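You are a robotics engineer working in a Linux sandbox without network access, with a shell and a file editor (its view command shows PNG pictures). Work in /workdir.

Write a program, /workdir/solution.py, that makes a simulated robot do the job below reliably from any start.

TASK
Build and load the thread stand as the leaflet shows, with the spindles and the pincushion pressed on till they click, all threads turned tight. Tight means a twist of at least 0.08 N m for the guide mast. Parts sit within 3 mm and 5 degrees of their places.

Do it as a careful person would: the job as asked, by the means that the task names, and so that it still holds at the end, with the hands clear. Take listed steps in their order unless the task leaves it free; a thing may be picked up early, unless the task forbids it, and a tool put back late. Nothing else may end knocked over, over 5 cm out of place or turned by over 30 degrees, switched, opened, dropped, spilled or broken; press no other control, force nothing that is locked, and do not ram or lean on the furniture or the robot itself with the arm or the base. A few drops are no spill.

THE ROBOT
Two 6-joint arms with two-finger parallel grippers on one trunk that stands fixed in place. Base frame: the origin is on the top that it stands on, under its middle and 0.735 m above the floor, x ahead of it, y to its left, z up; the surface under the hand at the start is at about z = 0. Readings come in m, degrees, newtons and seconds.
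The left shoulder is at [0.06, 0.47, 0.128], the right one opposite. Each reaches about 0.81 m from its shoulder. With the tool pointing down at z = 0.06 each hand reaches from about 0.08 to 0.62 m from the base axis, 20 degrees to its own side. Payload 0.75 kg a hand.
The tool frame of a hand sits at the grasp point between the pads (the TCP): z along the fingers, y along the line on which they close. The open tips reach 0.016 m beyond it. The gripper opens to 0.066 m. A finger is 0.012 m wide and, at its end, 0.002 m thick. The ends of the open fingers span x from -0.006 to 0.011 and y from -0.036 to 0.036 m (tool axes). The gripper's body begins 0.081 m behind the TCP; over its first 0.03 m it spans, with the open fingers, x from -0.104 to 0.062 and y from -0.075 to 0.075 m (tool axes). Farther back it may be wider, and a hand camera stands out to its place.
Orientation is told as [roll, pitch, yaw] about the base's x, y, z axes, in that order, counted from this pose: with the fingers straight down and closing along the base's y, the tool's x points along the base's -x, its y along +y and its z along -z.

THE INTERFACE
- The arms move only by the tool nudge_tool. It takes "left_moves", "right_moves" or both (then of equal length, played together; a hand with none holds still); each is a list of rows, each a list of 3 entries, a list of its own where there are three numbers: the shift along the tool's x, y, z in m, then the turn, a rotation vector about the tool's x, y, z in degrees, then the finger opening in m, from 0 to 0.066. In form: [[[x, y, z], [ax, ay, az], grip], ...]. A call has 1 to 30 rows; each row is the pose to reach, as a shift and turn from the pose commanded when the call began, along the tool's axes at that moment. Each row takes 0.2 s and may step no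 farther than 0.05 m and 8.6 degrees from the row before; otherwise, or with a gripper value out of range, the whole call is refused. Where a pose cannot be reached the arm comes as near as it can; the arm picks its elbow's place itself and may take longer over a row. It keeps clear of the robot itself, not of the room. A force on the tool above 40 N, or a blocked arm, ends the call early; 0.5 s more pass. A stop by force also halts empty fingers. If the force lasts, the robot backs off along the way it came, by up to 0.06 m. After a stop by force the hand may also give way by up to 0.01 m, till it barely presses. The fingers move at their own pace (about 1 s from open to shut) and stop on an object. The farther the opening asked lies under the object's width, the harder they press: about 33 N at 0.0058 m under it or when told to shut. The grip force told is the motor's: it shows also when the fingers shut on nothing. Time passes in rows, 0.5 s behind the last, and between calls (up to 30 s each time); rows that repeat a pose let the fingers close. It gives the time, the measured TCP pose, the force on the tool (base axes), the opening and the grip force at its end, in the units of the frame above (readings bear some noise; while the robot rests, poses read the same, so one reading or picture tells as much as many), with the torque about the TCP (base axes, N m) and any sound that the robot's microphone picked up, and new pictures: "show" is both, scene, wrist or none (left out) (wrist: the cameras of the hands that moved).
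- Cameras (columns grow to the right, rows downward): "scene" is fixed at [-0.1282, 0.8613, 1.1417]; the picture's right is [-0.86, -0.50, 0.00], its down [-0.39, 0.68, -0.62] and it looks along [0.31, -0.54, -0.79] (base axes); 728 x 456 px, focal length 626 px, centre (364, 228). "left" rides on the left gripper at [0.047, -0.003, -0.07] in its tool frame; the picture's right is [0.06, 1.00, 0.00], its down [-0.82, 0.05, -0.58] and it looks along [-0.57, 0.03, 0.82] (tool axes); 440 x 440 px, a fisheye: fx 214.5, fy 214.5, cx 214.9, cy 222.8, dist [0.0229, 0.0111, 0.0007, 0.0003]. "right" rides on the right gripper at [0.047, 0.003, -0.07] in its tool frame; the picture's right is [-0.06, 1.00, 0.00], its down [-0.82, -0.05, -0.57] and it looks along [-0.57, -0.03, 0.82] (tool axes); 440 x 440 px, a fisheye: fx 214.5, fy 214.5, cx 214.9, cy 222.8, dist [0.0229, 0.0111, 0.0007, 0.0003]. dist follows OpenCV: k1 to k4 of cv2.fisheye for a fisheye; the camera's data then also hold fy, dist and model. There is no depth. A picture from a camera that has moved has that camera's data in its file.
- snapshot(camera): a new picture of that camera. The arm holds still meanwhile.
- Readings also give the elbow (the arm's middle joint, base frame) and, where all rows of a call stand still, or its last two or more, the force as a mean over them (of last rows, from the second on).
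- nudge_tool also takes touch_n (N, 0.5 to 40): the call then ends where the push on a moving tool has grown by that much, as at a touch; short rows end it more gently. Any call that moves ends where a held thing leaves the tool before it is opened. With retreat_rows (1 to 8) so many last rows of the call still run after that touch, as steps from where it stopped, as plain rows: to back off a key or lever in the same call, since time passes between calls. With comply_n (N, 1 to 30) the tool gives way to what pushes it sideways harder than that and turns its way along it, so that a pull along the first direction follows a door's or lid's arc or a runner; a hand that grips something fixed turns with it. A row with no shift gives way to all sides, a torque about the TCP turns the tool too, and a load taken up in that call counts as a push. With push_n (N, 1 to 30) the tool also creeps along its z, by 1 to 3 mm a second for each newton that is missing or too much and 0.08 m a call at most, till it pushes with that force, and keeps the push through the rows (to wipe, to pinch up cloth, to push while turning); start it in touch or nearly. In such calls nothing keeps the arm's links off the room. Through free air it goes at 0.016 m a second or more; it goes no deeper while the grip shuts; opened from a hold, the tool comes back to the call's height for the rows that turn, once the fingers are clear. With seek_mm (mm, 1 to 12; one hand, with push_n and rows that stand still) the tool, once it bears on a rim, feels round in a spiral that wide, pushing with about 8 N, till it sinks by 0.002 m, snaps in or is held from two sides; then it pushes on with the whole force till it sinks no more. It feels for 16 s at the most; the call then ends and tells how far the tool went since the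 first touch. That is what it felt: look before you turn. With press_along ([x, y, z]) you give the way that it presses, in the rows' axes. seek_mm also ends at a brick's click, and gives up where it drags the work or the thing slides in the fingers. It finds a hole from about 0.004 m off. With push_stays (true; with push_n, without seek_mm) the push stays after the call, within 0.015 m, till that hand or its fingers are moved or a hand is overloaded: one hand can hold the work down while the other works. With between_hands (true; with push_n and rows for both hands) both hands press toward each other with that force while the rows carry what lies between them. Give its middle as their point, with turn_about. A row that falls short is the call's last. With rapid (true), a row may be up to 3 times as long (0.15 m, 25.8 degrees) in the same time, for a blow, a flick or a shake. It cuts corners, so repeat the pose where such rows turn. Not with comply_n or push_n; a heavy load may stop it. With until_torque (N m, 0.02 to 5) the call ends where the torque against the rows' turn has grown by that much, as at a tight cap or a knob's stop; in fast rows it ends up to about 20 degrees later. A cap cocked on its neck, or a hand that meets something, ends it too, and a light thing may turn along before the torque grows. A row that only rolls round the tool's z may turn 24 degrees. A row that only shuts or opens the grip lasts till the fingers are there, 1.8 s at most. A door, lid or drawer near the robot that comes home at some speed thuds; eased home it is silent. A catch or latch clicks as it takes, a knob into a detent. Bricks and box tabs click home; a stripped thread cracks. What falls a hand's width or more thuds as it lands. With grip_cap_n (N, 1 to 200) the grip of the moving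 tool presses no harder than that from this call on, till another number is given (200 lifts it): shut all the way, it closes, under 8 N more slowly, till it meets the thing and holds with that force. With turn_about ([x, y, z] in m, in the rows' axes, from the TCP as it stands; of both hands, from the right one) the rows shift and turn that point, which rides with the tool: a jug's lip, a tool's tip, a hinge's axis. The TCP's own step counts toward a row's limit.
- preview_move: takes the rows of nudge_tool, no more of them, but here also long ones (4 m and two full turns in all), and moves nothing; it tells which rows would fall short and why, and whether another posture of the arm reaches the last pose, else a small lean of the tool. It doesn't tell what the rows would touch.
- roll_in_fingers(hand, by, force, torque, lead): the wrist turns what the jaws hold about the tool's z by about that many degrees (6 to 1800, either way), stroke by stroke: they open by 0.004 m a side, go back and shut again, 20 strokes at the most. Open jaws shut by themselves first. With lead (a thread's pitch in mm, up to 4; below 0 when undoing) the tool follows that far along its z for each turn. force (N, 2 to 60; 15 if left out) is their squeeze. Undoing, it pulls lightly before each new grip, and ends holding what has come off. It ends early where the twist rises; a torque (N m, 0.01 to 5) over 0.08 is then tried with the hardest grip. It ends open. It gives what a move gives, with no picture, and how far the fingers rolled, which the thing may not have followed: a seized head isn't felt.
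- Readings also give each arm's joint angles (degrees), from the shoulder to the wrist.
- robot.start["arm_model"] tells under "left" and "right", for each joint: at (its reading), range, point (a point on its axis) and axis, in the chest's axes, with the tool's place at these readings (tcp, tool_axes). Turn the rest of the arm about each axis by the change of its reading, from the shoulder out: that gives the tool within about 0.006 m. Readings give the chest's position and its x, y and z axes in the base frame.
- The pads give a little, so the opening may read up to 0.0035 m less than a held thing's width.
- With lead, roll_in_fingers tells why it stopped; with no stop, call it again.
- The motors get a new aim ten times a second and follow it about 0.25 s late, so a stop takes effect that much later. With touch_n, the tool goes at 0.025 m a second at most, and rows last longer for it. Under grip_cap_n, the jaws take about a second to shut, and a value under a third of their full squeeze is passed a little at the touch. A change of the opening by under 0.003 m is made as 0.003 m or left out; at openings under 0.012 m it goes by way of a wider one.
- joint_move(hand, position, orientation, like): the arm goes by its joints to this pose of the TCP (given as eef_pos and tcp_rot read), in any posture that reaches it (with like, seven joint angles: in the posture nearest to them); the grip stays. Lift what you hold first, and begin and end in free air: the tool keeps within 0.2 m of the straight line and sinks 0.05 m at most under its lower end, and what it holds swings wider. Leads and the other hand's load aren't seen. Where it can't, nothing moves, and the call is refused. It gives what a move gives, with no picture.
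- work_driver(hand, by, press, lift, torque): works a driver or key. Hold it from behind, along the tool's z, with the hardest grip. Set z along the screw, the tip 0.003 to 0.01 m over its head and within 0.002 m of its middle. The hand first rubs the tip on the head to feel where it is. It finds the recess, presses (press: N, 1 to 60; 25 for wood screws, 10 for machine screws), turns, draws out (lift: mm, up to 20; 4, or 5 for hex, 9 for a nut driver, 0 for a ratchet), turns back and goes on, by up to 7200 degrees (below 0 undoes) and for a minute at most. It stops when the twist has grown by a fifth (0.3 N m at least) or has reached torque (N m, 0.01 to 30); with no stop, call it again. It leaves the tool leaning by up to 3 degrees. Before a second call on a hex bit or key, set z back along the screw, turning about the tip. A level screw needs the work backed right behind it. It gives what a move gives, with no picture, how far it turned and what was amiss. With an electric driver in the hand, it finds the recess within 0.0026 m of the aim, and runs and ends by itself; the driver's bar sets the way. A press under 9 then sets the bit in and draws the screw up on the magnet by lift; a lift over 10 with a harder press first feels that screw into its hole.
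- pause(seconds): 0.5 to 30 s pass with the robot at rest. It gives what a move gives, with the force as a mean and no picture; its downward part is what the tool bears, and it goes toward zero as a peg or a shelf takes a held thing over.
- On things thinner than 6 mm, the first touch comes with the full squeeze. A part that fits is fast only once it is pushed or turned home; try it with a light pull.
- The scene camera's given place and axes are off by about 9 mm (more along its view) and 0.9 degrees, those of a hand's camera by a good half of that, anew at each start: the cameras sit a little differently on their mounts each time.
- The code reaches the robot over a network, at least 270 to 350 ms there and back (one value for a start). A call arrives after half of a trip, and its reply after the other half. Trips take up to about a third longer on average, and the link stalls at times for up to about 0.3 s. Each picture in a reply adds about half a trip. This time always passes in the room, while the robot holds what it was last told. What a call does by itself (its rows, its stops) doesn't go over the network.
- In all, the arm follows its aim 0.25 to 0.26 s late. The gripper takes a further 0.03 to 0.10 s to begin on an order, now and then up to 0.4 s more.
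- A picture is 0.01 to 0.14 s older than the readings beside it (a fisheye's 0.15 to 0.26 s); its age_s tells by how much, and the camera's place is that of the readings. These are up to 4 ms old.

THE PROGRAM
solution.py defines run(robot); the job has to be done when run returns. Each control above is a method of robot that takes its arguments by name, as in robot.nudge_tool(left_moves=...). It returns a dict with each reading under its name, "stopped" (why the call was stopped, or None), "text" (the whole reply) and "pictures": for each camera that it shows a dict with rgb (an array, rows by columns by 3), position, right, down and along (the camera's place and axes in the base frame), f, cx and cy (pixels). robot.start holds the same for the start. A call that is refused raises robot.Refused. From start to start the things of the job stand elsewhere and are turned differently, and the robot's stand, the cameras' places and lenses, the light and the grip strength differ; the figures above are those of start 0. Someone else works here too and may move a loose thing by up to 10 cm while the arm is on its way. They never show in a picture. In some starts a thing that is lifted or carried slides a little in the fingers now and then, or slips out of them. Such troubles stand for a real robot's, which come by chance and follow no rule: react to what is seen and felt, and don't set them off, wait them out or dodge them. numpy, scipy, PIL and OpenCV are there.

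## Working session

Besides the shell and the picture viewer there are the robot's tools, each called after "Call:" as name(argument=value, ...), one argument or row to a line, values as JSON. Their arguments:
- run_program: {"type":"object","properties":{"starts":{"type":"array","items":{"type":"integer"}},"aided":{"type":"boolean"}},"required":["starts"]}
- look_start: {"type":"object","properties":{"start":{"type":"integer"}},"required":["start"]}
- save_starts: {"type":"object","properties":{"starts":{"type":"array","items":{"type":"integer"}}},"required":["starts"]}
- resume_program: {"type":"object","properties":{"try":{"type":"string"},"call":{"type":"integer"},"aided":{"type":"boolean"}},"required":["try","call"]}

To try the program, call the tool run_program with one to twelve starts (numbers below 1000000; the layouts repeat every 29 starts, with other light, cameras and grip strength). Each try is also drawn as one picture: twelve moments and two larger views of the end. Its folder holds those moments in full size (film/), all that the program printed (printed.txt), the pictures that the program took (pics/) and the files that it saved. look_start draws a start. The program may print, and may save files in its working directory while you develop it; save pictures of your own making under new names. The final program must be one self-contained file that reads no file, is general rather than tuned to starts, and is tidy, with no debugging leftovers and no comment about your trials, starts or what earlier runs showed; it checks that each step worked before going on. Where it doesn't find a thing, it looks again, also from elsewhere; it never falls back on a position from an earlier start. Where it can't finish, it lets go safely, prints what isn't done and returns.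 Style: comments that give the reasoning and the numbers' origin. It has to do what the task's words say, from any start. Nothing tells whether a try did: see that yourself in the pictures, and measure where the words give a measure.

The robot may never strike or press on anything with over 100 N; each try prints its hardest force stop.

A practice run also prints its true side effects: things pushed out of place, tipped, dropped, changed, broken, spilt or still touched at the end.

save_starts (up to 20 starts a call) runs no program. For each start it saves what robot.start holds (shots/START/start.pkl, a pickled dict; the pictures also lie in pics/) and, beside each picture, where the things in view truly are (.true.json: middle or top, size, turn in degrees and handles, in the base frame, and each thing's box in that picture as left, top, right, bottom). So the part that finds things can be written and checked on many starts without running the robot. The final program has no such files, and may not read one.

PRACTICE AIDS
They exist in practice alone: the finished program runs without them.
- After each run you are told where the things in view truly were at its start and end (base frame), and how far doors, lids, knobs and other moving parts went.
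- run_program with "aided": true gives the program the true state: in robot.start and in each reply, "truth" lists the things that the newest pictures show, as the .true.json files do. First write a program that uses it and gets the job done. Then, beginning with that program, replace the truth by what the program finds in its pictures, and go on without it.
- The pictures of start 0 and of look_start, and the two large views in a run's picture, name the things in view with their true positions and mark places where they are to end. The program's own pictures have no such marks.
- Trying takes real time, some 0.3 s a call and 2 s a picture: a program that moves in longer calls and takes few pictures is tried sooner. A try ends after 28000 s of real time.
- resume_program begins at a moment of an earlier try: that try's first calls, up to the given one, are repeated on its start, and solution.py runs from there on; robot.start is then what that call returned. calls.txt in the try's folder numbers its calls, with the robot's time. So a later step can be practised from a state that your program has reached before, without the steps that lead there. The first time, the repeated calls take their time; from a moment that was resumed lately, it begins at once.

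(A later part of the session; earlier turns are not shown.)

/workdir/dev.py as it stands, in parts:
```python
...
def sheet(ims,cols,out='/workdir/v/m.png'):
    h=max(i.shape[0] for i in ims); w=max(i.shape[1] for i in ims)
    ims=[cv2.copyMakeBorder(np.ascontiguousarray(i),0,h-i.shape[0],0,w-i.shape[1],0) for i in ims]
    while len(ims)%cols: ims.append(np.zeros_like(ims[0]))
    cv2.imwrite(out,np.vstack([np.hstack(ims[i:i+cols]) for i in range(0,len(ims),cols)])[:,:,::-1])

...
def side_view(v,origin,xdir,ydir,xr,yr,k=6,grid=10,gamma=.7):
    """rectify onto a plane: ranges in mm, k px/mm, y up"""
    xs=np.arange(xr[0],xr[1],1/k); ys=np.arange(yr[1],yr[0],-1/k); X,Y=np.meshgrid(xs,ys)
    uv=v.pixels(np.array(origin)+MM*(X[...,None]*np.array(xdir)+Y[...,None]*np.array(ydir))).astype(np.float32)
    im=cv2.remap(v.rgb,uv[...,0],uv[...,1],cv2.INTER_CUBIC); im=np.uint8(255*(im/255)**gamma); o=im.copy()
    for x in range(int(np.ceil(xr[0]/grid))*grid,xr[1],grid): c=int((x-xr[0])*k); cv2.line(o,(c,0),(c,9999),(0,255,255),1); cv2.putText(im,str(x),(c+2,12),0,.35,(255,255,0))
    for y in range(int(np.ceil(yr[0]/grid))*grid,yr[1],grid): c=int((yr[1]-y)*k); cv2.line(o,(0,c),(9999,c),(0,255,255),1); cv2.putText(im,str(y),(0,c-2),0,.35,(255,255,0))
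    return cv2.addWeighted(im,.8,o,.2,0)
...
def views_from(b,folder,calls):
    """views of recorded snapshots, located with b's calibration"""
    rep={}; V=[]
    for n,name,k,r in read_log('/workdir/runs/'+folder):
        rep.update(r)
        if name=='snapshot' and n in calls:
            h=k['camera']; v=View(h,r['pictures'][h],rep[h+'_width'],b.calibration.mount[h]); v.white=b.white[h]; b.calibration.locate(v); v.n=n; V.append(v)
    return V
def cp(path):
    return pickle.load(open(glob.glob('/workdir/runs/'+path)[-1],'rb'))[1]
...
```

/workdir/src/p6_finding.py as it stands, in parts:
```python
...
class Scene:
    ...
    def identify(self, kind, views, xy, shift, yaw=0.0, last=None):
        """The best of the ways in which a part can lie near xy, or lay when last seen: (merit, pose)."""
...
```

View /workdir/v/m.png

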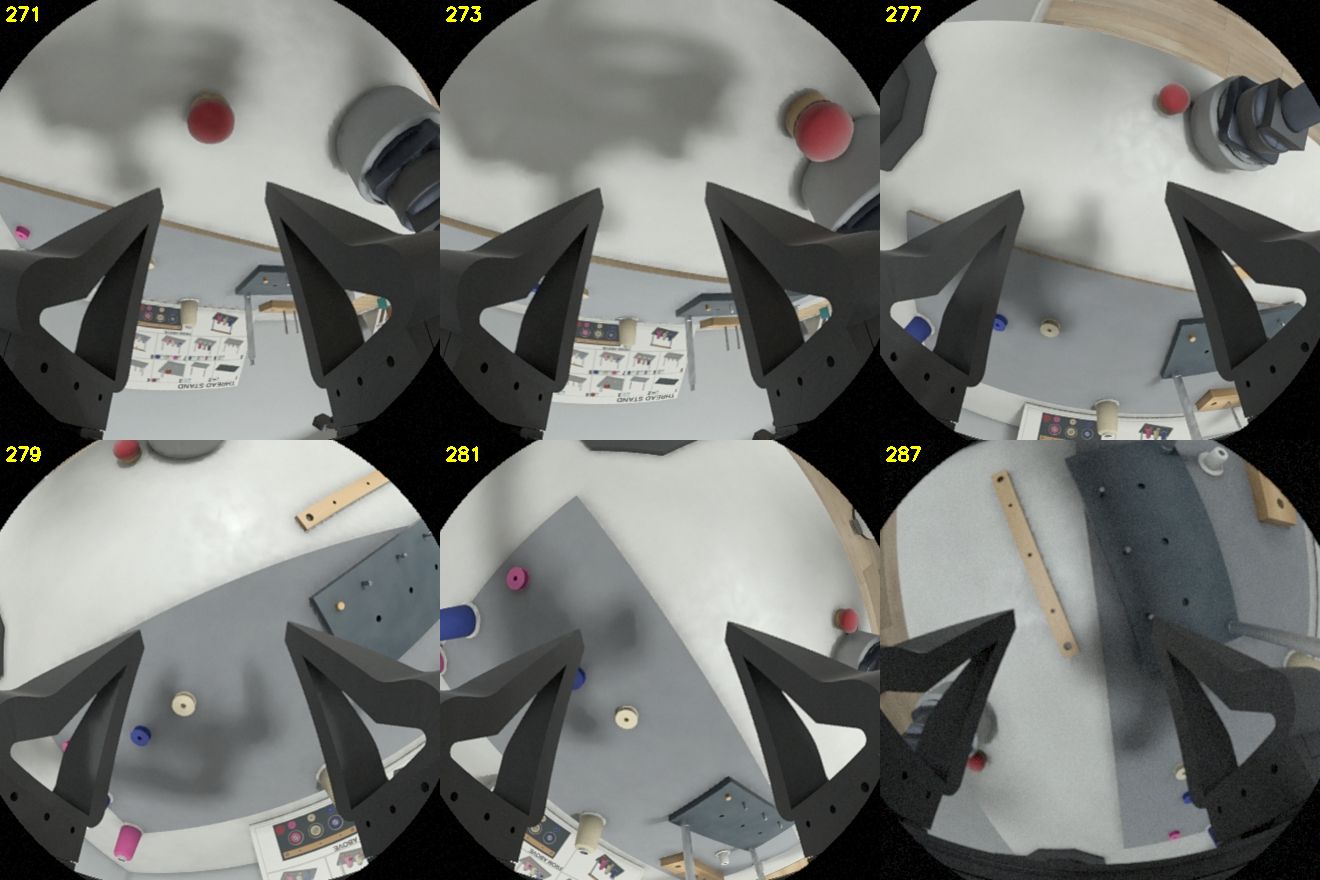

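```bash
cd /workdir && cat src/p7_planning.py
```

```text
# ----------------------------------------------------------------------------
# Planning: which poses suit an arm, and how far the hand keeps from things.
# ----------------------------------------------------------------------------
HAND_BODY = np.vstack([solid.points(0.018) for solid in HAND.solids[:-1]])
# A finger's cross-section at some z: x from and to, y (outward from the pad's face) from and to.
FINGER_SECTIONS = np.array([(-72, -20, 20, 5, 29), (-55, -27, 29, 5, 29), (-40, -22, 24, 4, 26), (16, -3, 9, 0, 2)])
FINGER = MM * np.array([(x, y, z) for z in (16, 12, 7, 1, -6, -14, -23, -33, -44, -55, -68)
                        for section in [[np.interp(z, FINGER_SECTIONS[:, 0], c) for c in FINGER_SECTIONS.T[1:]]]
                        for x in np.linspace(*section[:2], 3 if z > 0 else 5) for y in section[2:]])
LOOSE_TOP = 0.095  # over the tallest loose part, a cone on the mat
NEAR = 0.04  # what is farther off than this is of no concern
Bulk = namedtuple("Bulk", "points margins")


def bulk(opening=None, load=None):
    """Points on the hand, with its fingers if an opening is given, and on what it holds.
    Their margins allow for the gaps between them and for the errors of calibration."""
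    parts = [(HAND_BODY, np.full(len(HAND_BODY), 0.008))]
    if opening is not None:
        parts += [((FINGER + opening / 2 * EY) * [1, side, 1], 0.002 + 0.04 * (0.016 - FINGER[:, 2])) for side in (1, -1)]
    if load is not None:
        parts += [(apply(load.in_hand, load.kind.points), np.full(len(load.kind.points), 0.003))]
    return Bulk(*map(np.concatenate, zip(*parts)))


def placed(tools, body):
    """The points of a bulk at each of these tool poses."""
    tools = np.asarray(tools)
    return body.points @ tools[:, :3, :3].transpose(0, 2, 1) + tools[:, None, :3, 3]


def lowest(tools, body):
    return placed(tools, body)[..., 2].min(1)


def clearance(scene, tools, body, things):
    """For each tool pose, how far the hand stays from the things and from the ground."""
    points = placed(tools, body)
    margins = np.broadcast_to(body.margins, points.shape[:2])
    # A fingertip may all but graze the ground or the plate, so a gap to them counts fourfold.
    level_margins = 2.2 * (margins - 0.002)
    gaps = np.minimum(4 * (points[..., 2] - scene.ground(points) - level_margins), NEAR)
    gaps = np.minimum(gaps, scene.off_walls(points) - margins)
    for thing in things:
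        corners = thing.points
        low, high = corners.min(0) - NEAR, corners.max(0) + NEAR
        near = points[..., 2] < high[2]
        near[near] = ((points[near] > low) & (points[near] < high)).all(1)
        local = apply(inverse(thing.pose), points[near])
        for solid in thing.kind.solids if len(local) else ():
            distance = solid.distance(local)
            gap = 4 * (distance - level_margins[near]) if solid is PLATE.solids[0] else distance - margins[near]
            gaps[near] = np.minimum(gaps[near], gap)
    return gaps.min(1)


# From the shoulder to the wrist. The stretched arm has 0.606 m, but the nearer it comes to that,
# the farther the play of its joints throws the tool.
FINE_SPAN, FULL_SPAN = 0.572, 0.59
# Farther back than this, the right upper arm meets the wall behind it.
SHOULDER_LIMIT = {"left": -35 * DEG, "right": -12 * DEG}


def strain(hand, tool, limit=FULL_SPAN):
    """How ill a pose suits the arm: 0 at best, about 1 near a limit, infinite beyond it."""
    span = norm(tool[:3, 3] - HAND_LENGTH * tool[:3, 2] - SHOULDER[hand])
    if span > limit:
        return np.inf
    _, shoulder, _, roll, pitch, spin = joints_for(hand, tool) / DEG
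    # With the forearm rolled by 90 degrees, the last four joints can't move the tool along its axis.
    if shoulder * DEG < SHOULDER_LIMIT[hand] or not 22 < pitch < 119 or abs(spin) > 165 or abs(roll) > 68:
        return np.inf
    return ((max(0, span - 0.5) / 0.065) ** 2 + (max(0, 45 - pitch) / 25) ** 2 + (min(0, shoulder + 5) / 30) ** 2
            + 0.5 * (roll / 80) ** 2 + 0.3 * (spin / 165) ** 2)


def crowding(gap):
    """The cost of a clearance: 0 from 12 mm on, infinite under 0."""
    return np.where(gap < 0, np.inf, 2 * np.maximum(0, 1 - gap / 0.012) ** 2)


def holding(height, lean, pad=PAD):
    """The tool's pose in the frame of a part that it holds at this height and lean."""
    return pose(height * UP, tool_axes(0, lean)) @ pose(-pad)


def best_station(scene, hand, tools, opening, rise, things, thing=None, limit=FULL_SPAN):
    """Of these tool poses, the one that the hand can best come down to from rise m above,
    as (cost, index). Only the hand's body has to keep off the thing that it is about."""
    costs = np.array([strain(hand, tool, limit) if tool[2, 2] < -0.45 else np.inf for tool in tools])
    for index in np.flatnonzero(np.isfinite(costs)):
        lean = angle_between(tools[index][:3, 2], -UP)
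        costs[index] += 0.3 * strain(hand, shifted(tools[index], rise * UP)) + (lean / (50 * DEG)) ** 2
        if scene.retries:  # each further try favours another side to come from
            costs[index] += 0.4 * (1 + np.cos(2 * yaw_of(tools[index]) + 2.4 * scene.retries))
    gaps = np.full(len(tools), NEAR)
    for height in np.linspace(0, rise, int(rise / 0.035) + 2):
        live = np.flatnonzero(np.isfinite(costs) & (gaps >= 0))
        if len(live):
            raised = pose(height * UP) @ np.asarray(tools)[live]
            gaps[live] = np.minimum(gaps[live], clearance(scene, raised, bulk(opening), things))
            if thing is not None and height == 0:
                gaps[live] = np.minimum(gaps[live], clearance(scene, raised, bulk(), [thing]))
    costs += crowding(gaps)
    return costs.min(), int(costs.argmin())


def within_reach(hand, tool):
    """The pose, drawn toward the shoulder or pushed from it as far as the arm needs, or None."""
    outward = unit((tool[:3, 3] - SHOULDER[hand]) * [1, 1, 0])
    trials = (shifted(tool, shift * outward) for shift in sorted(np.linspace(-0.2, 0.2, 21), key=abs))
    return next((trial for trial in trials if strain(hand, trial) < np.inf), None)


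def swing(hand, a, b, arch):
    """Rows from a to b along which every joint turns evenly, but for the forearm, which rises by arch on the way."""
    first, last = joints_for(hand, a), joints_for(hand, b)

    def poses(count):
        return [forward(hand, first + part * (last - first) - arch * np.sin(np.pi * part) * np.eye(6)[2])
                for part in np.linspace(0, 1, count)]

    rough = poses(9)
    twists = np.array([to_twist(inverse(p) @ q) for p, q in zip(rough, rough[1:])])
    count = 8 * max(np.linalg.norm(twists[:, :3], axis=1).max() / ROW_SHIFT,
                    np.linalg.norm(twists[:, 3:], axis=1).max() / ROW_TURN)
    return poses(int(count) + 2)[1:-1] + [b]


def route(scene, arm, goal, things):
    """Rows to a pose in free air: up, across and down. They keep 0.03 m from all things where
    they can, as the arm cuts corners, and over the cones' height, as things may have been moved."""
    start, body = arm.tool, bulk(max(arm.grip, arm.width), arm.load)
    allowed = min(0.005, clearance(scene, [start, goal], body, things).min() - 0.002)

    def cost_of(path):
        gaps = clearance(scene, path, body, things)
        return 0.02 * len(path) + (np.maximum(0, 1 - gaps / 0.03) ** 2).sum() if gaps.min() >= allowed else np.inf

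    def way_out(end, height, shifts):
        """The best straight way from an end of the route up to a height: (cost, its upper end)."""
        if end[2, 3] >= height and len(shifts) == 1:
            return 0.0, end
        tops = [within_reach(arm.hand, shifted(end, [*shift, max(0, height - end[2, 3])])) for shift in shifts]
        return min(((cost_of(between(end, top, 0.02)), top) for top in tops if top is not None),
                   key=lambda option: option[0], default=(np.inf, None))

    best = (np.inf, None)
    slanted = [0.08 * about_z(angle)[:2, 0] for angle in DEG * np.arange(0, 360, 45)]
    for shifts, arch in (([(0, 0)], 0), (slanted, 0), ([(0, 0)], 15 * DEG), ([(0, 0)], 30 * DEG)):
        for height in np.arange(min(start[2, 3], goal[2, 3]), 0.42, 0.035) if best[0] > 5 else ():
            (rising, up), (sinking, over) = way_out(start, height, shifts), way_out(goal, height, shifts)
            if rising + sinking < best[0]:
                across = swing(arm.hand, up, over, arch)
                cost = rising + sinking + cost_of(across) + 0.3 * np.clip((LOOSE_TOP - lowest(across, body)) / 0.03, 0, 1).sum()
                if cost < best[0]:
                    best = cost, (between(start, up, 0.02, ROW_TURN) + [up] if up is not start else []) + across + (
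                        [over] + between(over, goal, 0.015, ROW_TURN) if over is not goal else [])
    if best[1] is None:
        raise Trouble(f"the {arm.hand} hand has no free way")
    return best[1]


def viewpoint(scene, hand, point, earlier):
    """A pose from which the hand sees a point well and from elsewhere than the earlier eyes,
    as (cost, pose). It stays over the cones' height."""
    tools = [pose(point, tool_axes(yaw, lean)) @ pose((aside, 0, -distance))
             for yaw in DEG * np.arange(0, 360, 20) for lean in DEG * np.array([-40, -20, 0, 20])
             for distance in (0.14, 0.2) for aside in (0.0, 0.07)]
    tools = [tool for tool in tools if strain(hand, tool) < np.inf]
    if not tools:
        return np.inf, None
    eyes = (tools @ scene.calibration.camera_in_tool(hand))[:, :3, 3]
    rays = np.linspace(point + 0.04 * unit(eyes - point), eyes, 30, axis=1)
    costs = (np.array([0.5 * strain(hand, tool) for tool in tools]) + 5 * np.linalg.norm(eyes - point, axis=1)
             + 3 * (1 - unit(eyes - point)[:, 2])
             + crowding(np.minimum(clearance(scene, tools, bulk(OPEN), scene.things) - 0.015,
                                   lowest(tools, bulk(OPEN)) - LOOSE_TOP)))
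    for thing in scene.things:
        costs += thing.distance(rays).min(1) < 0.012
    if earlier:
        costs += 2 * np.maximum(0, 1 - np.linalg.norm(eyes[:, None] - earlier, axis=2).min(1) / 0.12)
    return costs.min(), tools[costs.argmin()]


def backdrops(scene, arm):
    """Poses, the best first, at which the camera sees the foot of what the hand holds against bare table."""
    foot, body = arm.load.in_hand[:3, 3], bulk(arm.width, arm.load)
    eye = scene.calibration.camera_in_tool(arm.hand)[:3, 3]
    spots = np.mgrid[0.1:0.72:0.04, -0.5:0.62:0.04, 0:1].reshape(3, -1).T
    bare = ((abs(apply(inverse(scene.mat), spots)[:, :2]) - MAT_HALF).max(1) > 0.025) & (scene.on_table(spots) > 0.05)
    spots = spots[bare & (np.min([thing.distance(spots) for thing in scene.things], 0) > 0.03)]
    options = []
    for spot, yaw in itertools.product(spots, DEG * np.arange(-90, 91, 30)):
        rotation = about_z(yaw) @ arm.tool[:3, :3]
        ray = rotation @ (foot - eye)
        tool = pose(spot + ray * (LOOSE_TOP + 0.01) / min(ray[2], -0.01) - rotation @ foot, rotation)
        options.append((0.5 * strain(arm.hand, tool) + 5 * norm(tool[:3, 3] - arm.tool[:3, 3]) + 0.3 * abs(yaw), spot, tool))
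    for cost, spot, tool in sorted(options, key=lambda option: option[0]):
        ray = np.linspace(spot, apply(tool, foot), 12)
        if (np.isfinite(cost) and min(thing.distance(ray).min() for thing in scene.things) > 0.02
                and clearance(scene, [tool], body, scene.things)[0] > 0.025):
            yield tool


def spun(kind, where):
    """The poses of a part that can't be told from this one."""
    return where @ np.array([pose(rotation=about_z(angle)) for angle in DEG * np.arange(0, 360, 10 if kind.round else 180)])


def turned_like(kind, where, hold, tool):
    """The tool's pose at this hold on a part, spun round it to be most like another pose."""
    rest = where[:3, :3].T @ tool[:3, :3] @ hold[:3, :3].T
    angle = np.arctan2(rest[1, 0] - rest[0, 1], rest[0, 0] + rest[1, 1])
    return where @ pose(rotation=about_z(angle if kind.round else np.pi * round(angle / np.pi))) @ hold


PICK_GAP, RELEASE_GAP = 0.015, 0.009  # by how much the fingers open beyond a part's width
# where: the part's pose; rise: from how high it comes down; limit: of the arm's span there
Goal = namedtuple("Goal", "where rise limit")
Move = namedtuple("Move", "cost hand thing hold goal")
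NO_MOVE = Move(np.inf, None, None, None, None)


def pick_rise(thing):
    return 0.053 if thing.kind is MAST else 0.075


def pick_opening(thing):
    across = thing.kind.width if thing.tilt < 50 * DEG else 2 * thing.kind.radius
    return min(OPEN, across + PICK_GAP)


def pick_station(scene, hand, thing, hold):
    tools = spun(thing.kind, thing.pose) @ hold
    cost, index = best_station(scene, hand, tools, pick_opening(thing), pick_rise(thing), scene.without(thing), thing)
    return cost, tools[index]


def place_station(scene, hand, thing, hold, goal):
    tools = spun(thing.kind, goal.where) @ hold
    cost, index = best_station(scene, hand, tools, thing.kind.width + RELEASE_GAP, goal.rise,
                               scene.without(thing), limit=goal.limit)
    return cost, tools[index]


def holds_of(kind, leans):
    # A mast is screwed on by rolling the wrist, so it has to lie on the wrist's axis.
    return [(3.0 * (kind is MAST and lean != 0), holding(kind.grip, lean * DEG, PAD * [0, 1, 1] if kind is MAST else PAD))
            for lean in leans]


def best_move(scene, thing, goals, penalties=None):
    """The hand, the hold and the goal with which a part is best taken and put down."""
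    picks, best = [], NO_MOVE
    leans = range(-50, 51, 10) if thing.tilt < 50 * DEG else range(-150, 151, 5)
    for hand, (cost, hold) in itertools.product(SIDE, holds_of(thing.kind, leans)):
        cost += pick_station(scene, hand, thing, hold)[0]
        picks += [(cost, hand, hold)] * bool(np.isfinite(cost))
    picks.sort(key=lambda pick: pick[0])
    for goal, penalty in zip(goals, penalties or [0] * len(goals)):
        for cost, hand, hold in picks:
            if cost + penalty < best.cost - 0.3:
                cost += penalty + place_station(scene, hand, thing, hold, goal)[0]
                best = Move(cost, hand, thing, hold, goal) if cost < best.cost else best
    return best


def discomfort(hand, xy):
    """0 in the ring round a shoulder in which its hand works best, 1 at 0.07 m outside of it."""
    return (np.maximum(0, abs(np.linalg.norm(xy - SHOULDER[hand][:2], axis=-1) - 0.39) - 0.09) / 0.07) ** 2


def free_spots(scene, thing, tilt, hands, keep_out):
    """Level places with room round them that these hands reach, as goals and their penalties."""
    kind, others, found = thing.kind, scene.without(thing) + list(keep_out), []
    grid = np.mgrid[0.12:0.53:0.02, -0.44:0.58:0.02].reshape(2, -1).T
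    grid = grid[sum(discomfort(hand, grid) for hand in hands) < 6]
    for yaw in DEG * np.arange(0, 360 if tilt else 1 if kind.round else 180, 30 if tilt else 15):
        rotation = about_z(yaw) @ about_y(tilt)
        outline = cv2.convexHull(np.float32((kind.points - kind.middle) @ rotation[:2].T))[:, 0]
        rim = np.vstack([np.linspace(a, b, int(norm(b - a) / 0.02) + 1, False) for a, b in zip(outline, np.roll(outline, 1, 0))])
        points = np.dstack([grid[:, None] + rim + 0.008 * unit(rim), np.full((len(grid), len(rim)), 0.016)])
        floor = scene.ground(points)
        room = np.min([other.distance(points).min(1) for other in others], 0)
        costs = (sum(discomfort(hand, grid) for hand in hands) + 3 * np.maximum(0, 1 - room / 0.055) ** 2
                 + 1.5 * np.linalg.norm(grid - thing.middle[:2], axis=1) + (floor[:, 0] == 0) * (2 if kind is HOLDER else 0.3))
        usable = (np.ptp(floor, axis=1) == 0) & (room > 0.008) & (scene.on_table(points).min(1) > 0.06)
        found += [(costs[i], grid[i], rotation) for i in np.flatnonzero(usable)]
    chosen = []
    for cost, xy, rotation in sorted(found, key=lambda spot: spot[0]):
        if len(chosen) < 16 and all(norm(xy - other) > 0.03 or other_rotation is not rotation for _, other, other_rotation in chosen):
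            chosen.append((cost, xy, rotation))
    return [Goal(scene.rested(kind, xy, rotation), 0.06, FULL_SPAN) for _, xy, rotation in chosen], [cost for cost, _, _ in chosen]


# ----------------------------------------------------------------------------
# Where the base should stand. A mast can be screwed on only with the hand straight
# down, and only the left hand reaches the rack, so both studs have to be near it.
# ----------------------------------------------------------------------------
MOUNTS = np.array([*STUDS, PEG, *HOLES, *PINS])
PLATE_RIM = Solid(PLATE_HALF / MM, 10, 10).points(0.02)
# What two hands can pinch to slide the base: a place on it, the pads' height and the width.
HANDLES = [(pin, 0.0105, 0.005) for pin in PINS[::2]] + [(stud, 0.0085, 0.006) for stud in STUDS] + [(PEG, 0.0085, 0.008)]
Slide = namedtuple("Slide", "path bent grips blockers")


def awkwardness(scene, where):
    """Under 1 where the whole job can be done with the base at this pose."""
    reach = np.linalg.norm(apply(where, MOUNTS)[:, :2] - SHOULDER["left"][:2], axis=1)
    inset = (MAT_HALF - abs(apply(inverse(scene.mat) @ where, MOUNTS)[:, :2])).min()
    room = min(thing.distance(apply(where, PLATE_RIM)).min() for thing in scene.all(RACK) + scene.all(EASEL))
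    return ((max(0, reach[:2].max() - 0.49) / 0.025) ** 2 + (max(0, reach.max() - 0.52) / 0.04) ** 2
            + (max(0, 0.29 - reach.min()) / 0.05) ** 2 + (max(0, 0.006 - inset) / 0.008) ** 2
            + (max(0, 0.05 - room) / 0.03) ** 2)


def plate_path(start, end, bent, count):
    """A straight way, or one that is bent so as to begin along x and to end along y."""
    turned, shift = wrap(yaw_of(end) - yaw_of(start)), end[:2, 3] - start[:2, 3]
    return [flat_pose(*(start[:2, 3] + (part + bent * part * (1 - part) * np.array([1, -1])) * shift),
                      yaw_of(start) + part * turned, MAT_TOP) for part in np.linspace(0, 1, count)]


def in_the_way(scene, path):
    """The things that the base would touch along a path, or stand too near to at its end."""
    found, back = [], np.array([inverse(where) for where in path])
    for thing in scene.things:
        if thing.kind is not PLATE and thing.carrier is None and norm(thing.middle - path[0][:3, 3]) < 0.7:
            points = thing.points
            points = points[points[:, 2] < 0.06][::2]
            local = np.einsum("pij,nj->pni", back[:, :2, :3], points) + back[:, None, :2, 3]
            gaps = np.linalg.norm(np.maximum(abs(local) - PLATE_HALF, 0), axis=-1).min(1)
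            if gaps.min() < min(0.012, gaps[0] - 0.002) or gaps[-1] < 0.025:
                found.append(thing)
    return found


def best_slide(scene):
    """The slide that brings the base to a good place with the least turning and clearing."""
    start, options = scene.plate.pose, []
    for x, y, yaw in itertools.product(np.arange(0.24, 0.42, 0.012), np.arange(0.0, 0.32, 0.016), DEG * np.arange(0, 360, 15)):
        end, turned = flat_pose(x, y, yaw, MAT_TOP), abs(wrap(yaw - yaw_of(start)))
        if turned < 110 * DEG and np.linalg.norm(apply(end, STUDS)[:, :2] - SHOULDER["left"][:2], axis=1).max() < 0.56:
            options.append((4 * awkwardness(scene, end) + 1.5 * turned + 5 * norm(end[:3, 3] - start[:3, 3]), end))
    ranked = []
    for cost, end in sorted(options, key=lambda option: option[0])[:300]:
        for bent in (False, True):
            path = plate_path(start, end, bent, 7)
            blockers = in_the_way(scene, path)
            if not any(thing.kind in (RACK, EASEL, POST, FOOT) for thing in blockers):
                clearing = sum(1.0 if thing.kind.round else 1.5 for thing in blockers)
                ranked.append((cost + 0.2 * bent + clearing, Slide(path, bent, None, blockers)))
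    best = (np.inf, None)
    for cost, slide in sorted(ranked, key=lambda option: option[0])[:50]:
        if cost < best[0] - 1.5:
            effort, grips = best_grips(scene, slide.path, scene.without(*slide.blockers))
            best = (cost + effort, slide._replace(grips=grips)) if cost + effort < best[0] else best
    if best[1] is None:
        raise Trouble("the base can't be slid to where the left hand reaches both studs")
    return best[1]


def best_grips(scene, path, things):
    """For each hand a handle's width and the tool's pose in the plate's frame, such that both
    can follow the path; with the cost of that."""
    taken = [thing.seat[:2, 3] for thing in things if thing.carrier is scene.plate]
    riding = [thing for thing in things if scene.plate in (thing, thing.carrier)]
    standing, choices = [thing for thing in things if thing not in riding], {}
    for hand in SIDE:
        choices[hand] = []
        for place, height, width in HANDLES:
            if all(norm(place[:2] - xy) > 0.01 for xy in taken):
                holds = [pose(place, about_z(spin)) @ holding(height, lean) for spin in DEG * np.arange(0, 360, 30)
                         for lean in DEG * np.array([-15, 0, 15, 30])]
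                costs = np.array([max(strain(hand, where @ hold) for where in path[::3]) + 1 + hold[2, 2] for hold in holds])
                for index in np.argsort(costs)[:6]:
                    if np.isfinite(costs[index]):
                        tools, body = [where @ holds[index] for where in path], bulk(width + PICK_GAP)
                        gap = min(clearance(scene, tools, body, standing).min(), 0.006 + clearance(scene, tools[:1], body, riding)[0])
                        hover = max(strain(hand, shifted(tool, 0.06 * UP)) for tool in tools[::6])
                        choices[hand].append((costs[index] + crowding(gap) + 0.2 * hover, width, holds[index]))
    best = (np.inf, None)
    for left, right in itertools.product(choices["left"], choices["right"]):
        if left[0] + right[0] < best[0] and hands_apart([where @ left[2] for where in path[::3]], [where @ right[2] for where in path[::3]]):
            best = left[0] + right[0], {"left": left[1:], "right": right[1:]}
    return best


def hands_apart(lefts, rights):
    """The robot stops its hands about 0.15 m apart, and the arms must not cross."""
    for left, right in zip(lefts, rights):
        wrists = apply(left, -HAND_LENGTH * UP) - apply(right, -HAND_LENGTH * UP)
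        if (norm(left[:3, 3] - right[:3, 3]) < 0.165 or norm(wrists) < 0.21 or wrists[1] < 0.08
                or Thing(HAND, right).distance(apply(left, HAND_BODY)).min() < 0.045):
            return False
    return True
```

```bash
cd /workdir && cat > t100.py <<'E'
from dev import *
b=cp('032_start20/cp_trouble2_273.pkl')
V=views_from(b,'032_start20',[273,277,279,281,287])
sc=b.scene
print(sc.mat[:3,3]/MM, TABLE_HALF, MAT_HALF)
for xy in [(0.02,-0.07),(0.03,-0.07),(0.02,-0.06),(0.01,-0.07)]:
    m,w=sc.identify(CUSHION,V[:3],np.array(xy),0.006); print(xy,m,w[:3,3]/MM)
ims=[side_view(v,(0,0,0),EX,EY,(-80,120),(-130,100),k=2,grid=20) for v in V[1:2]]
ims+=[side_view(v,(0,0,0),EX,UP,(-100,100),(-20,210),k=2,grid=20) for v in V[1:2]]
ims+=[side_view(v,(0,0,0),EY,UP,(-100,100),(-20,210),k=2,grid=20) for v in V[4:5]]
sheet(ims,3)
E
python3 t100.py
```

```text
[376.69  52.38   9.  ] [0.61 0.39] [0.43 0.17]
(0.02, -0.07) 0.5850325837398593 [  1.8  -79.31   0.  ]
(0.03, -0.07) 0.0823235284481042 [  1.47 -78.47  17.16]
(0.02, -0.06) 0.31137623012561855 [ -2.89 -78.38  12.01]
(0.01, -0.07) 0.647887323943662 [  1.88 -78.98   0.  ]
```

View /workdir/runs/032_start20/film.png

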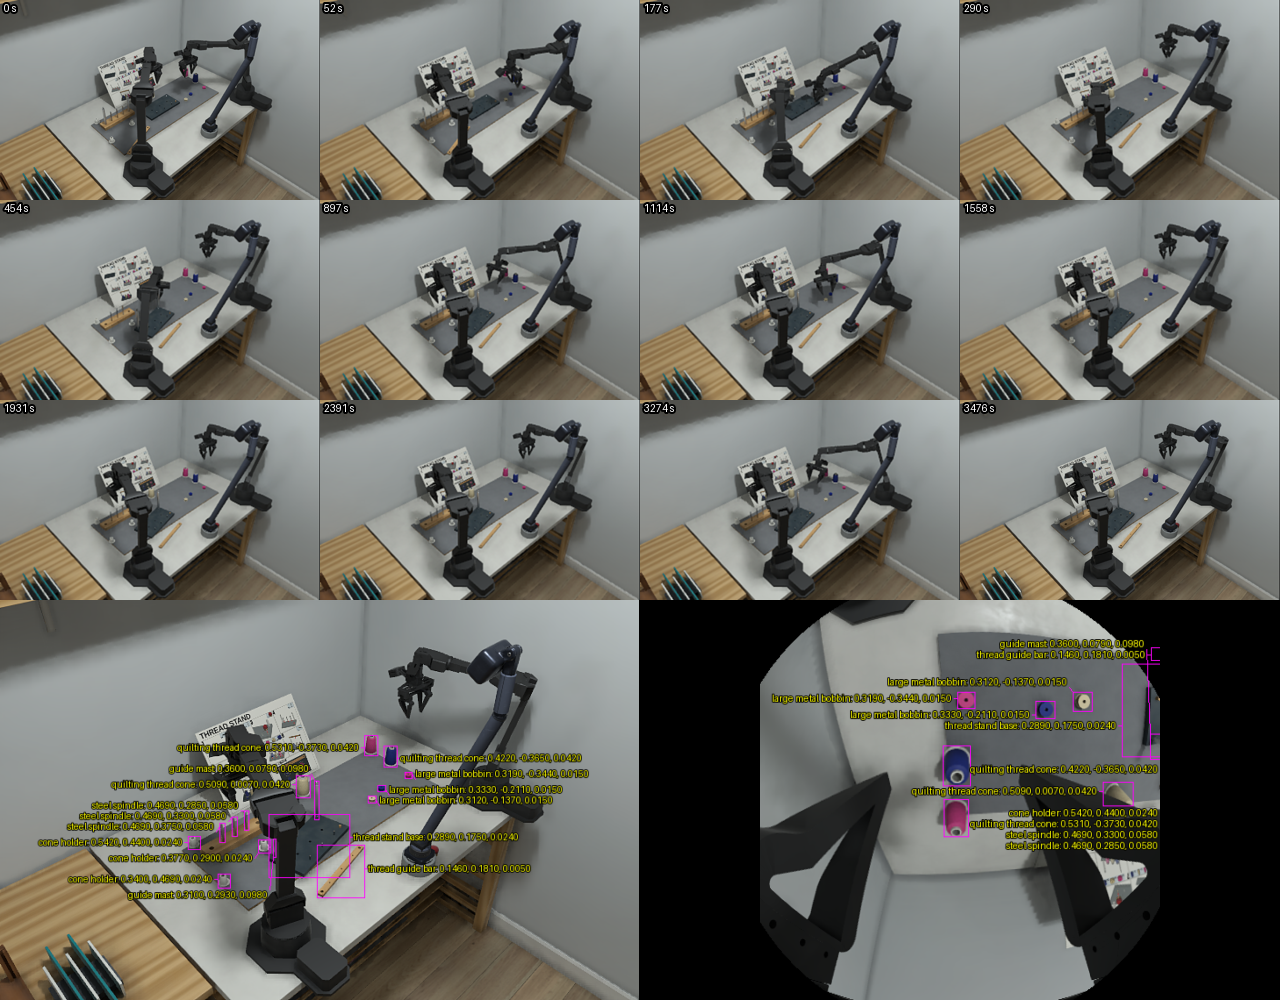

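View /workdir/v/m.png

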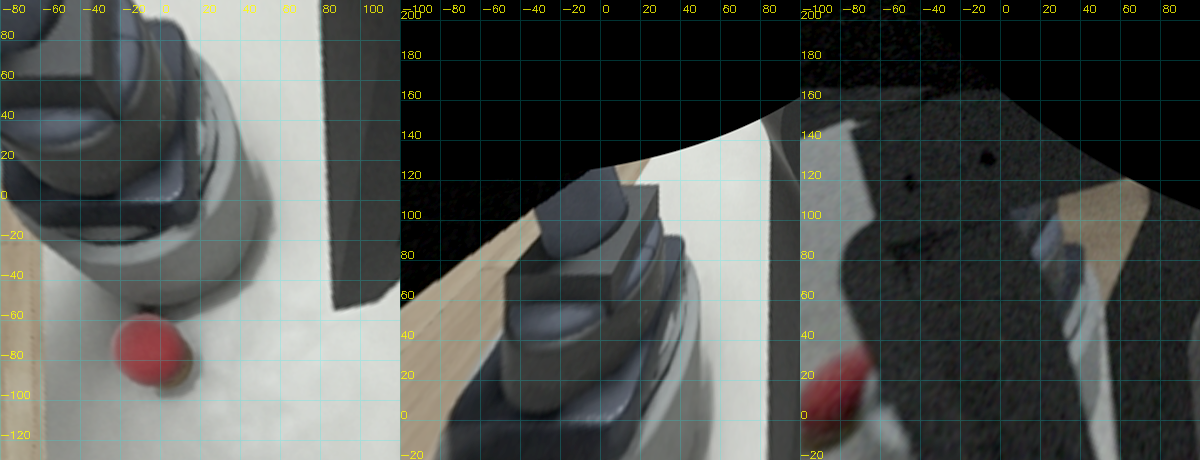

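```bash
cd /workdir && cat src/p9_job.py
```

```text
# ----------------------------------------------------------------------------
# The job, in the leaflet's order.
# ----------------------------------------------------------------------------
# place: where the part's foot ends on the plate; entry: how far over that it first meets what
# it goes on; dip: from how much deeper it is surely on that; catch: how far off it may be
# to slide on, from the bores' clearance and the chamfers.
Step = namedtuple("Step", "kind place entry dip catch")
SPINDLE_DEPTH, SPINDLE_HEIGHT, MAST_SHOULDER = 0.010, 0.080, 0.136
STEPS = ([Step(MAST, stud, 0.009, 0.0022, 0.0009) for stud in STUDS]
         + [Step(CUSHION, PEG, 0.009, 0.003, 0.0009)]
         + [Step(SPINDLE, hole - SPINDLE_DEPTH * UP, SPINDLE_DEPTH, 0.0035, 0.0009) for hole in HOLES]
         + [Step(HOLDER, hole, SPINDLE_HEIGHT, 0.0045, 0.0012) for hole in HOLES]
         + [Step(cone, hole + 0.003 * UP, SPINDLE_HEIGHT - 0.003, 0.005, 0.004) for cone, hole in zip(CONES, HOLES)]
         + [Step(bobbin, pin, 0.016, 0.0045, 0.0009) for bobbin, pin in zip(BOBBINS, PINS)]
         + [Step(BAR, np.mean(STUDS, 0) + MAST_SHOULDER * UP, 0.013, 0.009, 0.0012)])
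CLICKING = [number for number, step in enumerate(STEPS) if step.kind in (CUSHION, SPINDLE)]
ATTEMPTS, PECKS = 12, 7
TIGHT = 0.1  # N m; the task asks for 0.08, and the reading is good to a few hundredths
THREAD_PITCH = 0.001  # the studs are M6
THREAD_TURN = 1400 * DEG  # a mast starts on its thread 4 mm over the plate; what stops it sooner is not its seat
STROKE = 150 * DEG  # to either side of the last joint's middle


class Builder(Handler):
    def __init__(self, robot):
        super().__init__(robot)
        self.plate_lost = False
        self.screwed = {}  # by the number of its step, how far each mast has been turned

    def call(self, name, **arguments):
        """A snap tells that the part under the working hand went home, a pop that it came loose again."""
        reply = super().call(name, **arguments)
        for sound in re.findall("snap|click|pop", str(reply.get("heard"))):
            number = min(CLICKING, key=lambda number: min(
                norm((arm.tool[:3, 3] - self.goal(STEPS[number]).where[:3, 3])[:2]) for arm in self.arms.values()))
            (self.done.discard if sound == "pop" else self.done.add)(number)
        return reply

    def goal(self, step):
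        return Goal(self.scene.plate.pose @ pose(step.place), step.entry + 0.035, FINE_SPAN)

    # The base.

    def sight_plate(self, arm):
        """A view of the base; raise if that has gone."""
        view = self.see(arm)
        if view.faces_plate and not view.shows_plate:
            self.calibration.doubt("plate", 0.008, 0.05)
            if not self.learn(view, 0.7):
                self.plate_lost = True
                raise Trouble("the base is no longer where it was")
        return view

    def seek_plate(self):
        """Look at the base from several sides. If it has been moved, it is still about the same way round."""
        views, middle, last = [], self.scene.plate.middle, yaw_of(self.scene.plate.pose)
        for offset in ((0, 0.08), (0, -0.08), (0.1, 0), (0, 0.2), (0, -0.2), (-0.1, 0)):
            views += filter(None, [self.see_point(middle + [*offset, 0], views)])
            if len(views) >= 3 and sum(view.shows_plate for view in views) < 2:
                x, y, yaw = plate_place(views)
                self.calibration.doubt("plate", 0.012, 0.05, (x, y, last + wrap(2 * (yaw - last)) / 2))
                self.scene.update()
                if any([self.learn(view, 0.75) for view in views]):  # once one view has fixed it, the others need show less
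                    for view in [view for view in views if not view.shows_plate]:
                        self.learn(view)
            if sum(view.shows_plate for view in views) >= 2:
                self.plate_lost = False
                return
        raise Trouble("the base isn't found")

    def arrange_plate(self):
        """Slide the base, with the way cleared first, till the left hand reaches both studs."""
        for _ in range(12):
            if awkwardness(self.scene, self.scene.plate.pose) < 1:
                return
            slide = best_slide(self.scene)
            self.note("slide to", slide.path[-1][:2, 3] / MM, yaw_of(slide.path[-1]) / DEG, [t.kind.name for t in slide.blockers], awkwardness(self.scene, slide.path[-1]))
            for thing in slide.blockers:
                self.set_aside(thing, "left", [Thing(PLATE, where) for where in slide.path])
            self.slide(slide)
        raise Trouble("the base doesn't stay where it is slid to")

    def slide(self, slide):
        plate = self.scene.plate
        for hand, (width, hold) in slide.grips.items():
            arm = self.use(hand) if hand == "left" else self.arms[hand]
            arm.grip = width + PICK_GAP
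            self.travel(arm, shifted(plate.pose @ hold, 0.06 * UP))
            self.sight_plate(arm)
            self.move(arm, shifted(plate.pose @ hold, 0.02 * UP), 0.009)
            self.sight_plate(arm)
            self.settle(arm, plate.pose @ hold)
            self.note("handle", hand, arm.miss(plate.pose @ hold) / MM)
        for hand, (width, _) in slide.grips.items():
            self.arms[hand].set_grip(0)
        held = all(self.arms[hand].width > 0.4 * width for hand, (width, _) in slide.grips.items())
        if held:
            start, end = plate.pose, slide.path[-1]
            count = 2 + int((1 + 0.4 * slide.bent) * norm(end[:3, 3] - start[:3, 3]) / 0.006 + abs(wrap(yaw_of(end) - yaw_of(start))) / (2.5 * DEG))
            holds = {hand: inverse(start) @ arm.tool for hand, arm in self.arms.items()}
            path = plate_path(start, end, slide.bent, count)[1:] + [end]
            self.follow({hand: [where @ hold for where in path] for hand, hold in holds.items()})
            # The two hands tell where the base has got to.
            before, after = (np.array([apply(where, PAD) for where in tools])[:, :2]
                             for tools in (holds.values(), [arm.tool for arm in self.arms.values()]))
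            yaw = np.angle(complex(*(after[0] - after[1])) / complex(*(before[0] - before[1])))
            self.calibration.doubt("plate", 0.005, 0.05, (*(after.mean(0) - about_z(yaw)[:2, :2] @ before.mean(0)), yaw))
            self.scene.update()
        for hand, (width, _) in slide.grips.items():
            self.let_go(self.arms[hand], width + PICK_GAP, 0.06)
        for arm in self.arms.values():
            self.sight_plate(arm)
        self.note("slid", plate.pose[:2, 3] / MM, yaw_of(plate.pose) / DEG, held)

    # Mounting a part.

    def fetch(self, step):
        """Take a part for this step in a hold in which it can be mounted; one that no hand can
        take so is first set down upright, or handed on by way of the table."""
        for hops in range(5):
            things, goal = self.scene.loose(step.kind), self.goal(step)
            if not things:
                raise Trouble(f"no {step.kind.name} is found")
            move = min((best_move(self.scene, thing, [goal]) for thing in things), key=lambda move: move.cost)
            ideal, hand = min((cost + place_station(self.scene, hand, things[0], hold, goal)[0], hand)
                              for hand in SIDE for cost, hold in holds_of(step.kind, range(-40, 41, 10)))
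            self.note("fetch", step.kind.name, move.hand, "%.1f/%.1f" % (move.cost, ideal))
            if move.cost < ideal + 3 + 3 * hops:
                return self.pick(move)
            if not np.isfinite(ideal):
                break
            self.set_aside(min(things, key=lambda thing: thing.tilt), hand)
        raise Trouble(f"no hand can bring the {step.kind.name} to its place")

    def thread_on(self, arm, number):
        """Bring the load over its stud, hole or pin and onto it. The gears' play, which no reading
        shows, is as large as the bores' clearance. So the part is set down gently, and each time
        that it meets a rim, again a little farther out along a spiral."""
        load, kind, step, tool, unseen = arm.load, arm.load.kind, STEPS[number], None, 0

        def aimed(peck, height):
            radius = (0.55 + 0.15 * (self.scene.retries % 4)) * step.catch * np.sqrt(peck)
            angle = 137.5 * DEG * (peck + PECKS * self.scene.retries)
            aim = flat_pose(radius * np.cos(angle), radius * np.sin(angle), 3 * radius * np.sin(1.7 * angle), step.entry + height)
            return turned_like(kind, self.goal(step).where @ aim, inverse(load.in_hand), tool)

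        for peck in range(PECKS):
            if tool is None:
                if kind in RODS:
                    self.inspect(arm)
                tool = self.carry(arm, self.goal(step))
                view = self.sight_plate(arm)
                if kind not in RODS:
                    self.sight_load(arm, view)
            self.move(arm, aimed(peck, 0.016), 0.005)
            view = self.sight_plate(arm)
            if kind in RODS and self.shifted_in_hand(arm, view):
                tool = None
                continue
            unseen = 0 if kind in RODS or self.sight_load(arm, view, bumped=peck > 0) else unseen + 1
            if unseen > 2:
                raise Trouble(f"the {kind.name} can't be made out in the {arm.hand} hand")
            foot = load.in_hand[:3, 3]
            self.move(arm, arm.poised(aimed(peck, 0), foot, 0.005), 0.004)
            self.sight_plate(arm)
            sunk = self.creep_down(arm, aimed(peck, 0), foot, step.dip + 0.003, step.catch / 3, not kind.round)
            self.note("peck", kind.name, peck, (inverse(self.goal(step).where) @ arm.tool @ load.in_hand)[:2, 3] / MM, "sunk %.1f" % (sunk / MM), arm.force)
            if sunk > step.dip:
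                return
            self.lift(arm, 0.022)
        self.calibration.doubt("plate", 0.002, 0.01)
        raise Trouble(f"the {kind.name} doesn't go on")

    def screw(self, arm, number):
        """Turn a mast that the hand holds on the wrist's axis, stroke by stroke. Once it bears,
        it is turned on till the pads slip on it, which they do at about 0.2 N m."""
        for _ in range(12):
            angle = arm.roll_to(STROKE)
            bears = "torque" in (arm.roll(angle, THREAD_PITCH * angle / (2 * np.pi), until_torque=TIGHT)["stopped"] or "")
            self.screwed[number] += angle - arm.roll_to(STROKE)
            self.note("stroke", "%.0f" % (self.screwed[number] / DEG), bears, arm.width)
            arm.set_grip(MAST.width + RELEASE_GAP)
            arm.roll(arm.roll_to(-STROKE))
            arm.set_grip(0)
            if arm.width < MAST.width - 0.002:  # it is at the pads' edge
                break
            if bears:
                twists = [arm.roll(25 * DEG, step=8 * DEG)[arm.hand + "_wrist_torque"][2] for _ in range(4)]
                self.screwed[number] += 100 * DEG
                self.note("twists", twists)
                if sorted(np.abs(twists))[-2] > TIGHT and self.screwed[number] > THREAD_TURN and arm.width > MAST.width - 0.002:
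                    self.done.add(number)
                    break
        arm.set_grip(MAST.width + RELEASE_GAP)
        self.lift(arm, 0.07)
        self.calibration.doubt("plate", 0.004, 0.02)
        self.sight_plate(arm)

    def press(self, arm, number, point, forces):
        """Push ever harder till it clicks, or till the hand sinks with no click."""
        top = arm.tool[2, 3]
        for force in forces:
            if number not in self.done and arm.tool[2, 3] > top - 0.007:
                arm.bear(force, point)
                self.note("press", force, "%.1f" % ((top - arm.tool[2, 3]) / MM), arm.force, number in self.done)

    def seat(self, number, thing):
        """Enter a part as being in its place."""
        thing.carrier, thing.seat = self.scene.plate, pose(STEPS[number].place)
        self.mounted[number], self.screwed[number] = thing, 0.0
        self.scene.things = self.scene.without(thing) + [thing]
        self.scene.update()

    def mount(self, number):
        step, kind = STEPS[number], STEPS[number].kind
        arm = next((arm for arm in self.arms.values() if arm.load), None) or self.fetch(step)
        self.thread_on(arm, number)
        thing, foot = arm.load, arm.load.in_hand[:3, 3]
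        home = shifted(arm.tool, (self.goal(step).where[2, 3] - apply(arm.tool, foot)[2]) * UP)
        # A holder fits so closely that the hand would pry the spindle loose; it slides down by itself.
        if kind not in (MAST, HOLDER):
            if arm.miss(home)[2] < -0.02:
                arm.line(shifted(home, 0.007 * UP), 0.004, touch_n=14)
            if arm.miss(home)[2] > -0.02:
                if self.creep_down(arm, home, foot, 0.007, np.inf) > 0.007 and kind is BAR:
                    raise Trouble("the guide bar finds nothing to rest on")
            if number in CLICKING:
                self.press(arm, number, foot, (8, 12, 16, 20))
            if arm.miss(home)[2] < -0.008 and number not in self.done:
                raise Trouble(f"the {kind.name} sticks on its way down")
        self.note("down", kind.name, arm.miss(home) / MM, arm.force)
        if kind is MAST:
            arm.bear(3, foot)
        if kind is MAST and thing.in_hand[2, 2] < -np.cos(5 * DEG):
            arm.load = None
            self.seat(number, thing)
            self.screw(arm, number)
        else:
            self.let_go(arm, kind.width + RELEASE_GAP, 0.07)
            self.calibration.doubt("plate", 0.001, 0.005)
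            self.seat(number, thing)
        return arm

    def reach_for(self, thing, holds, opening):
        """Bring the better hand close over a mounted part; gives it and its pose at one of the holds."""
        tools = np.vstack([spun(thing.kind, thing.pose) @ hold for hold in holds])
        cost, index, hand = min((*best_station(self.scene, hand, tools, opening, 0.05, self.scene.without(thing), limit=FINE_SPAN), hand)
                                for hand in SIDE)
        if not np.isfinite(cost):
            raise Trouble(f"no hand reaches the {thing.kind.name}")
        arm, hold = self.use(hand), inverse(thing.pose) @ tools[index]
        arm.grip = max(opening, 0.03)
        self.travel(arm, shifted(thing.pose @ hold, 0.05 * UP))
        for height in (0.025, 0.012):
            views = views_of(thing.middle, [self.sight_plate(arm)], self.scene.without(thing))
            # Till it is fast, it may lean in its seat.
            where, merit = fit_pose(thing.kind, views, thing.pose, 0.0012, 0.0005, 1.5 * DEG)
            self.note("reach", thing.kind.name, (apply(where, 2 * thing.kind.middle) - apply(thing.pose, 2 * thing.kind.middle)) / MM, "%.2f" % merit)
            grip = apply(hold, PAD) * UP
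            tool = shifted(thing.pose @ hold, (merit > SURE) * (apply(where, grip) - apply(thing.pose, grip)) * [1, 1, 0])
            self.move(arm, shifted(tool, height * UP), 0.005)
        return arm, tool

    def press_on_top(self, number):
        """Press with the shut fingertips, as a part that needs more than their friction slides in them."""
        thing = self.mounted[number]
        arm, tool = self.reach_for(thing, [holding(2 * thing.kind.middle[2], lean * DEG, TIPS) for lean in (0, 15, -15)], 0.0)
        arm.set_grip(0)
        self.settle(arm, shifted(tool, 0.002 * UP), TIPS, 0.008, 0.0005)
        self.press(arm, number, TIPS, (8, 13, 18, 23, 28, 33))
        arm.bear(0)
        self.lift(arm, 0.04)

    def confirm(self, number, views):
        """Raise unless a part is seen in its place; while there is doubt, it is looked at from other sides.
        Its height shows only in its size, and so less well."""
        thing = self.mounted[number]
        for more in (True, True, False):
            near = views_of(thing.middle, views, self.scene.without(thing))
            where, merit = fit_pose(thing.kind, near, thing.pose, 0.0008, 0.0015, 0.7 * DEG, 0 if thing.kind.round else 0.3 * DEG)
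            self.note("seated", thing.kind.name, (where[:3, 3] - thing.pose[:3, 3]) / MM, "%.2f" % merit)
            if DEBUG and near: DEBUG("picture", near[0], where, thing.kind)
            if merit > SURE and norm((where[:3, 3] - thing.pose[:3, 3]) * [1, 1, 0.4]) < 0.003:
                return
            views = views + list(filter(None, [self.see_point(thing.middle, views)] if more else []))
        raise self.lose(self.mounted.pop(number), f"the {thing.kind.name} isn't in its place")

    def advance(self, number):
        """Do what is still to be done of a step."""
        kind, arm = STEPS[number].kind, min(self.arms.values(), key=lambda arm: arm.tool[2, 3])
        if number not in self.mounted:
            if kind is MAST and not self.loads():
                self.arrange_plate()
            arm = self.mount(number)
        if number in self.done:
            return
        thing = self.mounted[number]
        if kind is MAST:
            arm, tool = self.reach_for(thing, [hold for _, hold in holds_of(MAST, [0])], 0.03)
            self.settle(arm, tool)
            arm.set_grip(0)
            self.screw(arm, number)
        elif number in CLICKING:
            self.press_on_top(number)
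        if number in self.done:
            return
        self.confirm(number, [self.sight_plate(arm)])
        if kind is MAST or number in CLICKING:
            raise Trouble(f"the {kind.name} isn't fast")
        self.done.add(number)

    def back_off(self):
        """Get the hands up from whatever they are near."""
        for arm in self.arms.values():
            if arm.load is None:
                arm.set_grip(min(arm.width + PICK_GAP, OPEN))
            points = placed([arm.tool], bulk(arm.width, arm.load))[0]
            near = [thing.points[:, 2].max() for thing in self.scene.things if thing.kind not in (POST, EASEL)
                    and thing.distance(points).min() < 0.006]
            rise = max(near, default=MAT_TOP) + 0.015 - points[:, 2].min()
            if rise > 0:
                self.lift(arm, max(0.01, rise))

    def recover(self, number):
        """Find again what is lost, and put down a part that is of no use for the step as it is held."""
        step, lost_at = STEPS[number], self.lost_at
        self.back_off()
        if self.plate_lost:
            self.seek_plate()
        for arm in self.arms.values():
            regrip = step.kind not in RODS and self.scene.retries % 3 == 0
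            if arm.load and (regrip or arm.load.kind is not step.kind or not np.isfinite(self.station(arm, self.goal(step))[0])):
                self.stow(arm)
        # A part that was lost over its place may have fallen into it.
        if (self.missing(step.kind) > 0 and number not in self.mounted and lost_at is not None
                and norm((lost_at - self.goal(step).where[:3, 3])[:2]) < 0.04):
            self.seat(number, Thing(step.kind, None))
            with contextlib.suppress(Trouble):
                self.confirm(number, [])
        self.search(near=lost_at)

    def next_step(self):
        """The first step that is not done; but a rod in the hand, which can't stand by itself, goes first."""
        waiting = sorted(set(range(len(STEPS))) - self.done)
        rods = [arm.load.kind for arm in self.arms.values() if arm.load and arm.load.kind in RODS]
        return next((number for number in waiting if STEPS[number].kind in rods and number not in self.mounted), waiting[0])

    def build(self):
        failures, upset = [0] * len(STEPS), False
        while len(self.done) < len(STEPS):
            number = self.next_step()
            self.scene.retries = failures[number]
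            try:
                if upset or any(load.kind is not STEPS[number].kind for load in self.loads()):
                    self.recover(number)
                upset = False
                self.advance(number)
                if DEBUG: DEBUG("step", self, number)
            except Trouble as trouble:
                print(f"{STEPS[number].kind.name}: {trouble}")
                self.note("TROUBLE", trouble)
                if DEBUG: DEBUG("trouble", self, number)
                failures[number], upset = failures[number] + 1, True
                if failures[number] == ATTEMPTS:
                    raise

    def clear_hands(self):
        with contextlib.suppress(Trouble):
            self.back_off()
        for arm in self.arms.values():
            with contextlib.suppress(Trouble):
                if arm.load:
                    self.stow(arm)
                self.rest(arm)


def run(robot):
    builder = Builder(robot)
    try:
        builder.search(builder.survey())
        builder.build()
        print("The thread stand is built and loaded.")
    except Trouble as trouble:
        print(f"Given up: {trouble}. Not done:",
              ", ".join(step.kind.name for number, step in enumerate(STEPS) if number not in builder.done))
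    builder.clear_hands()
```

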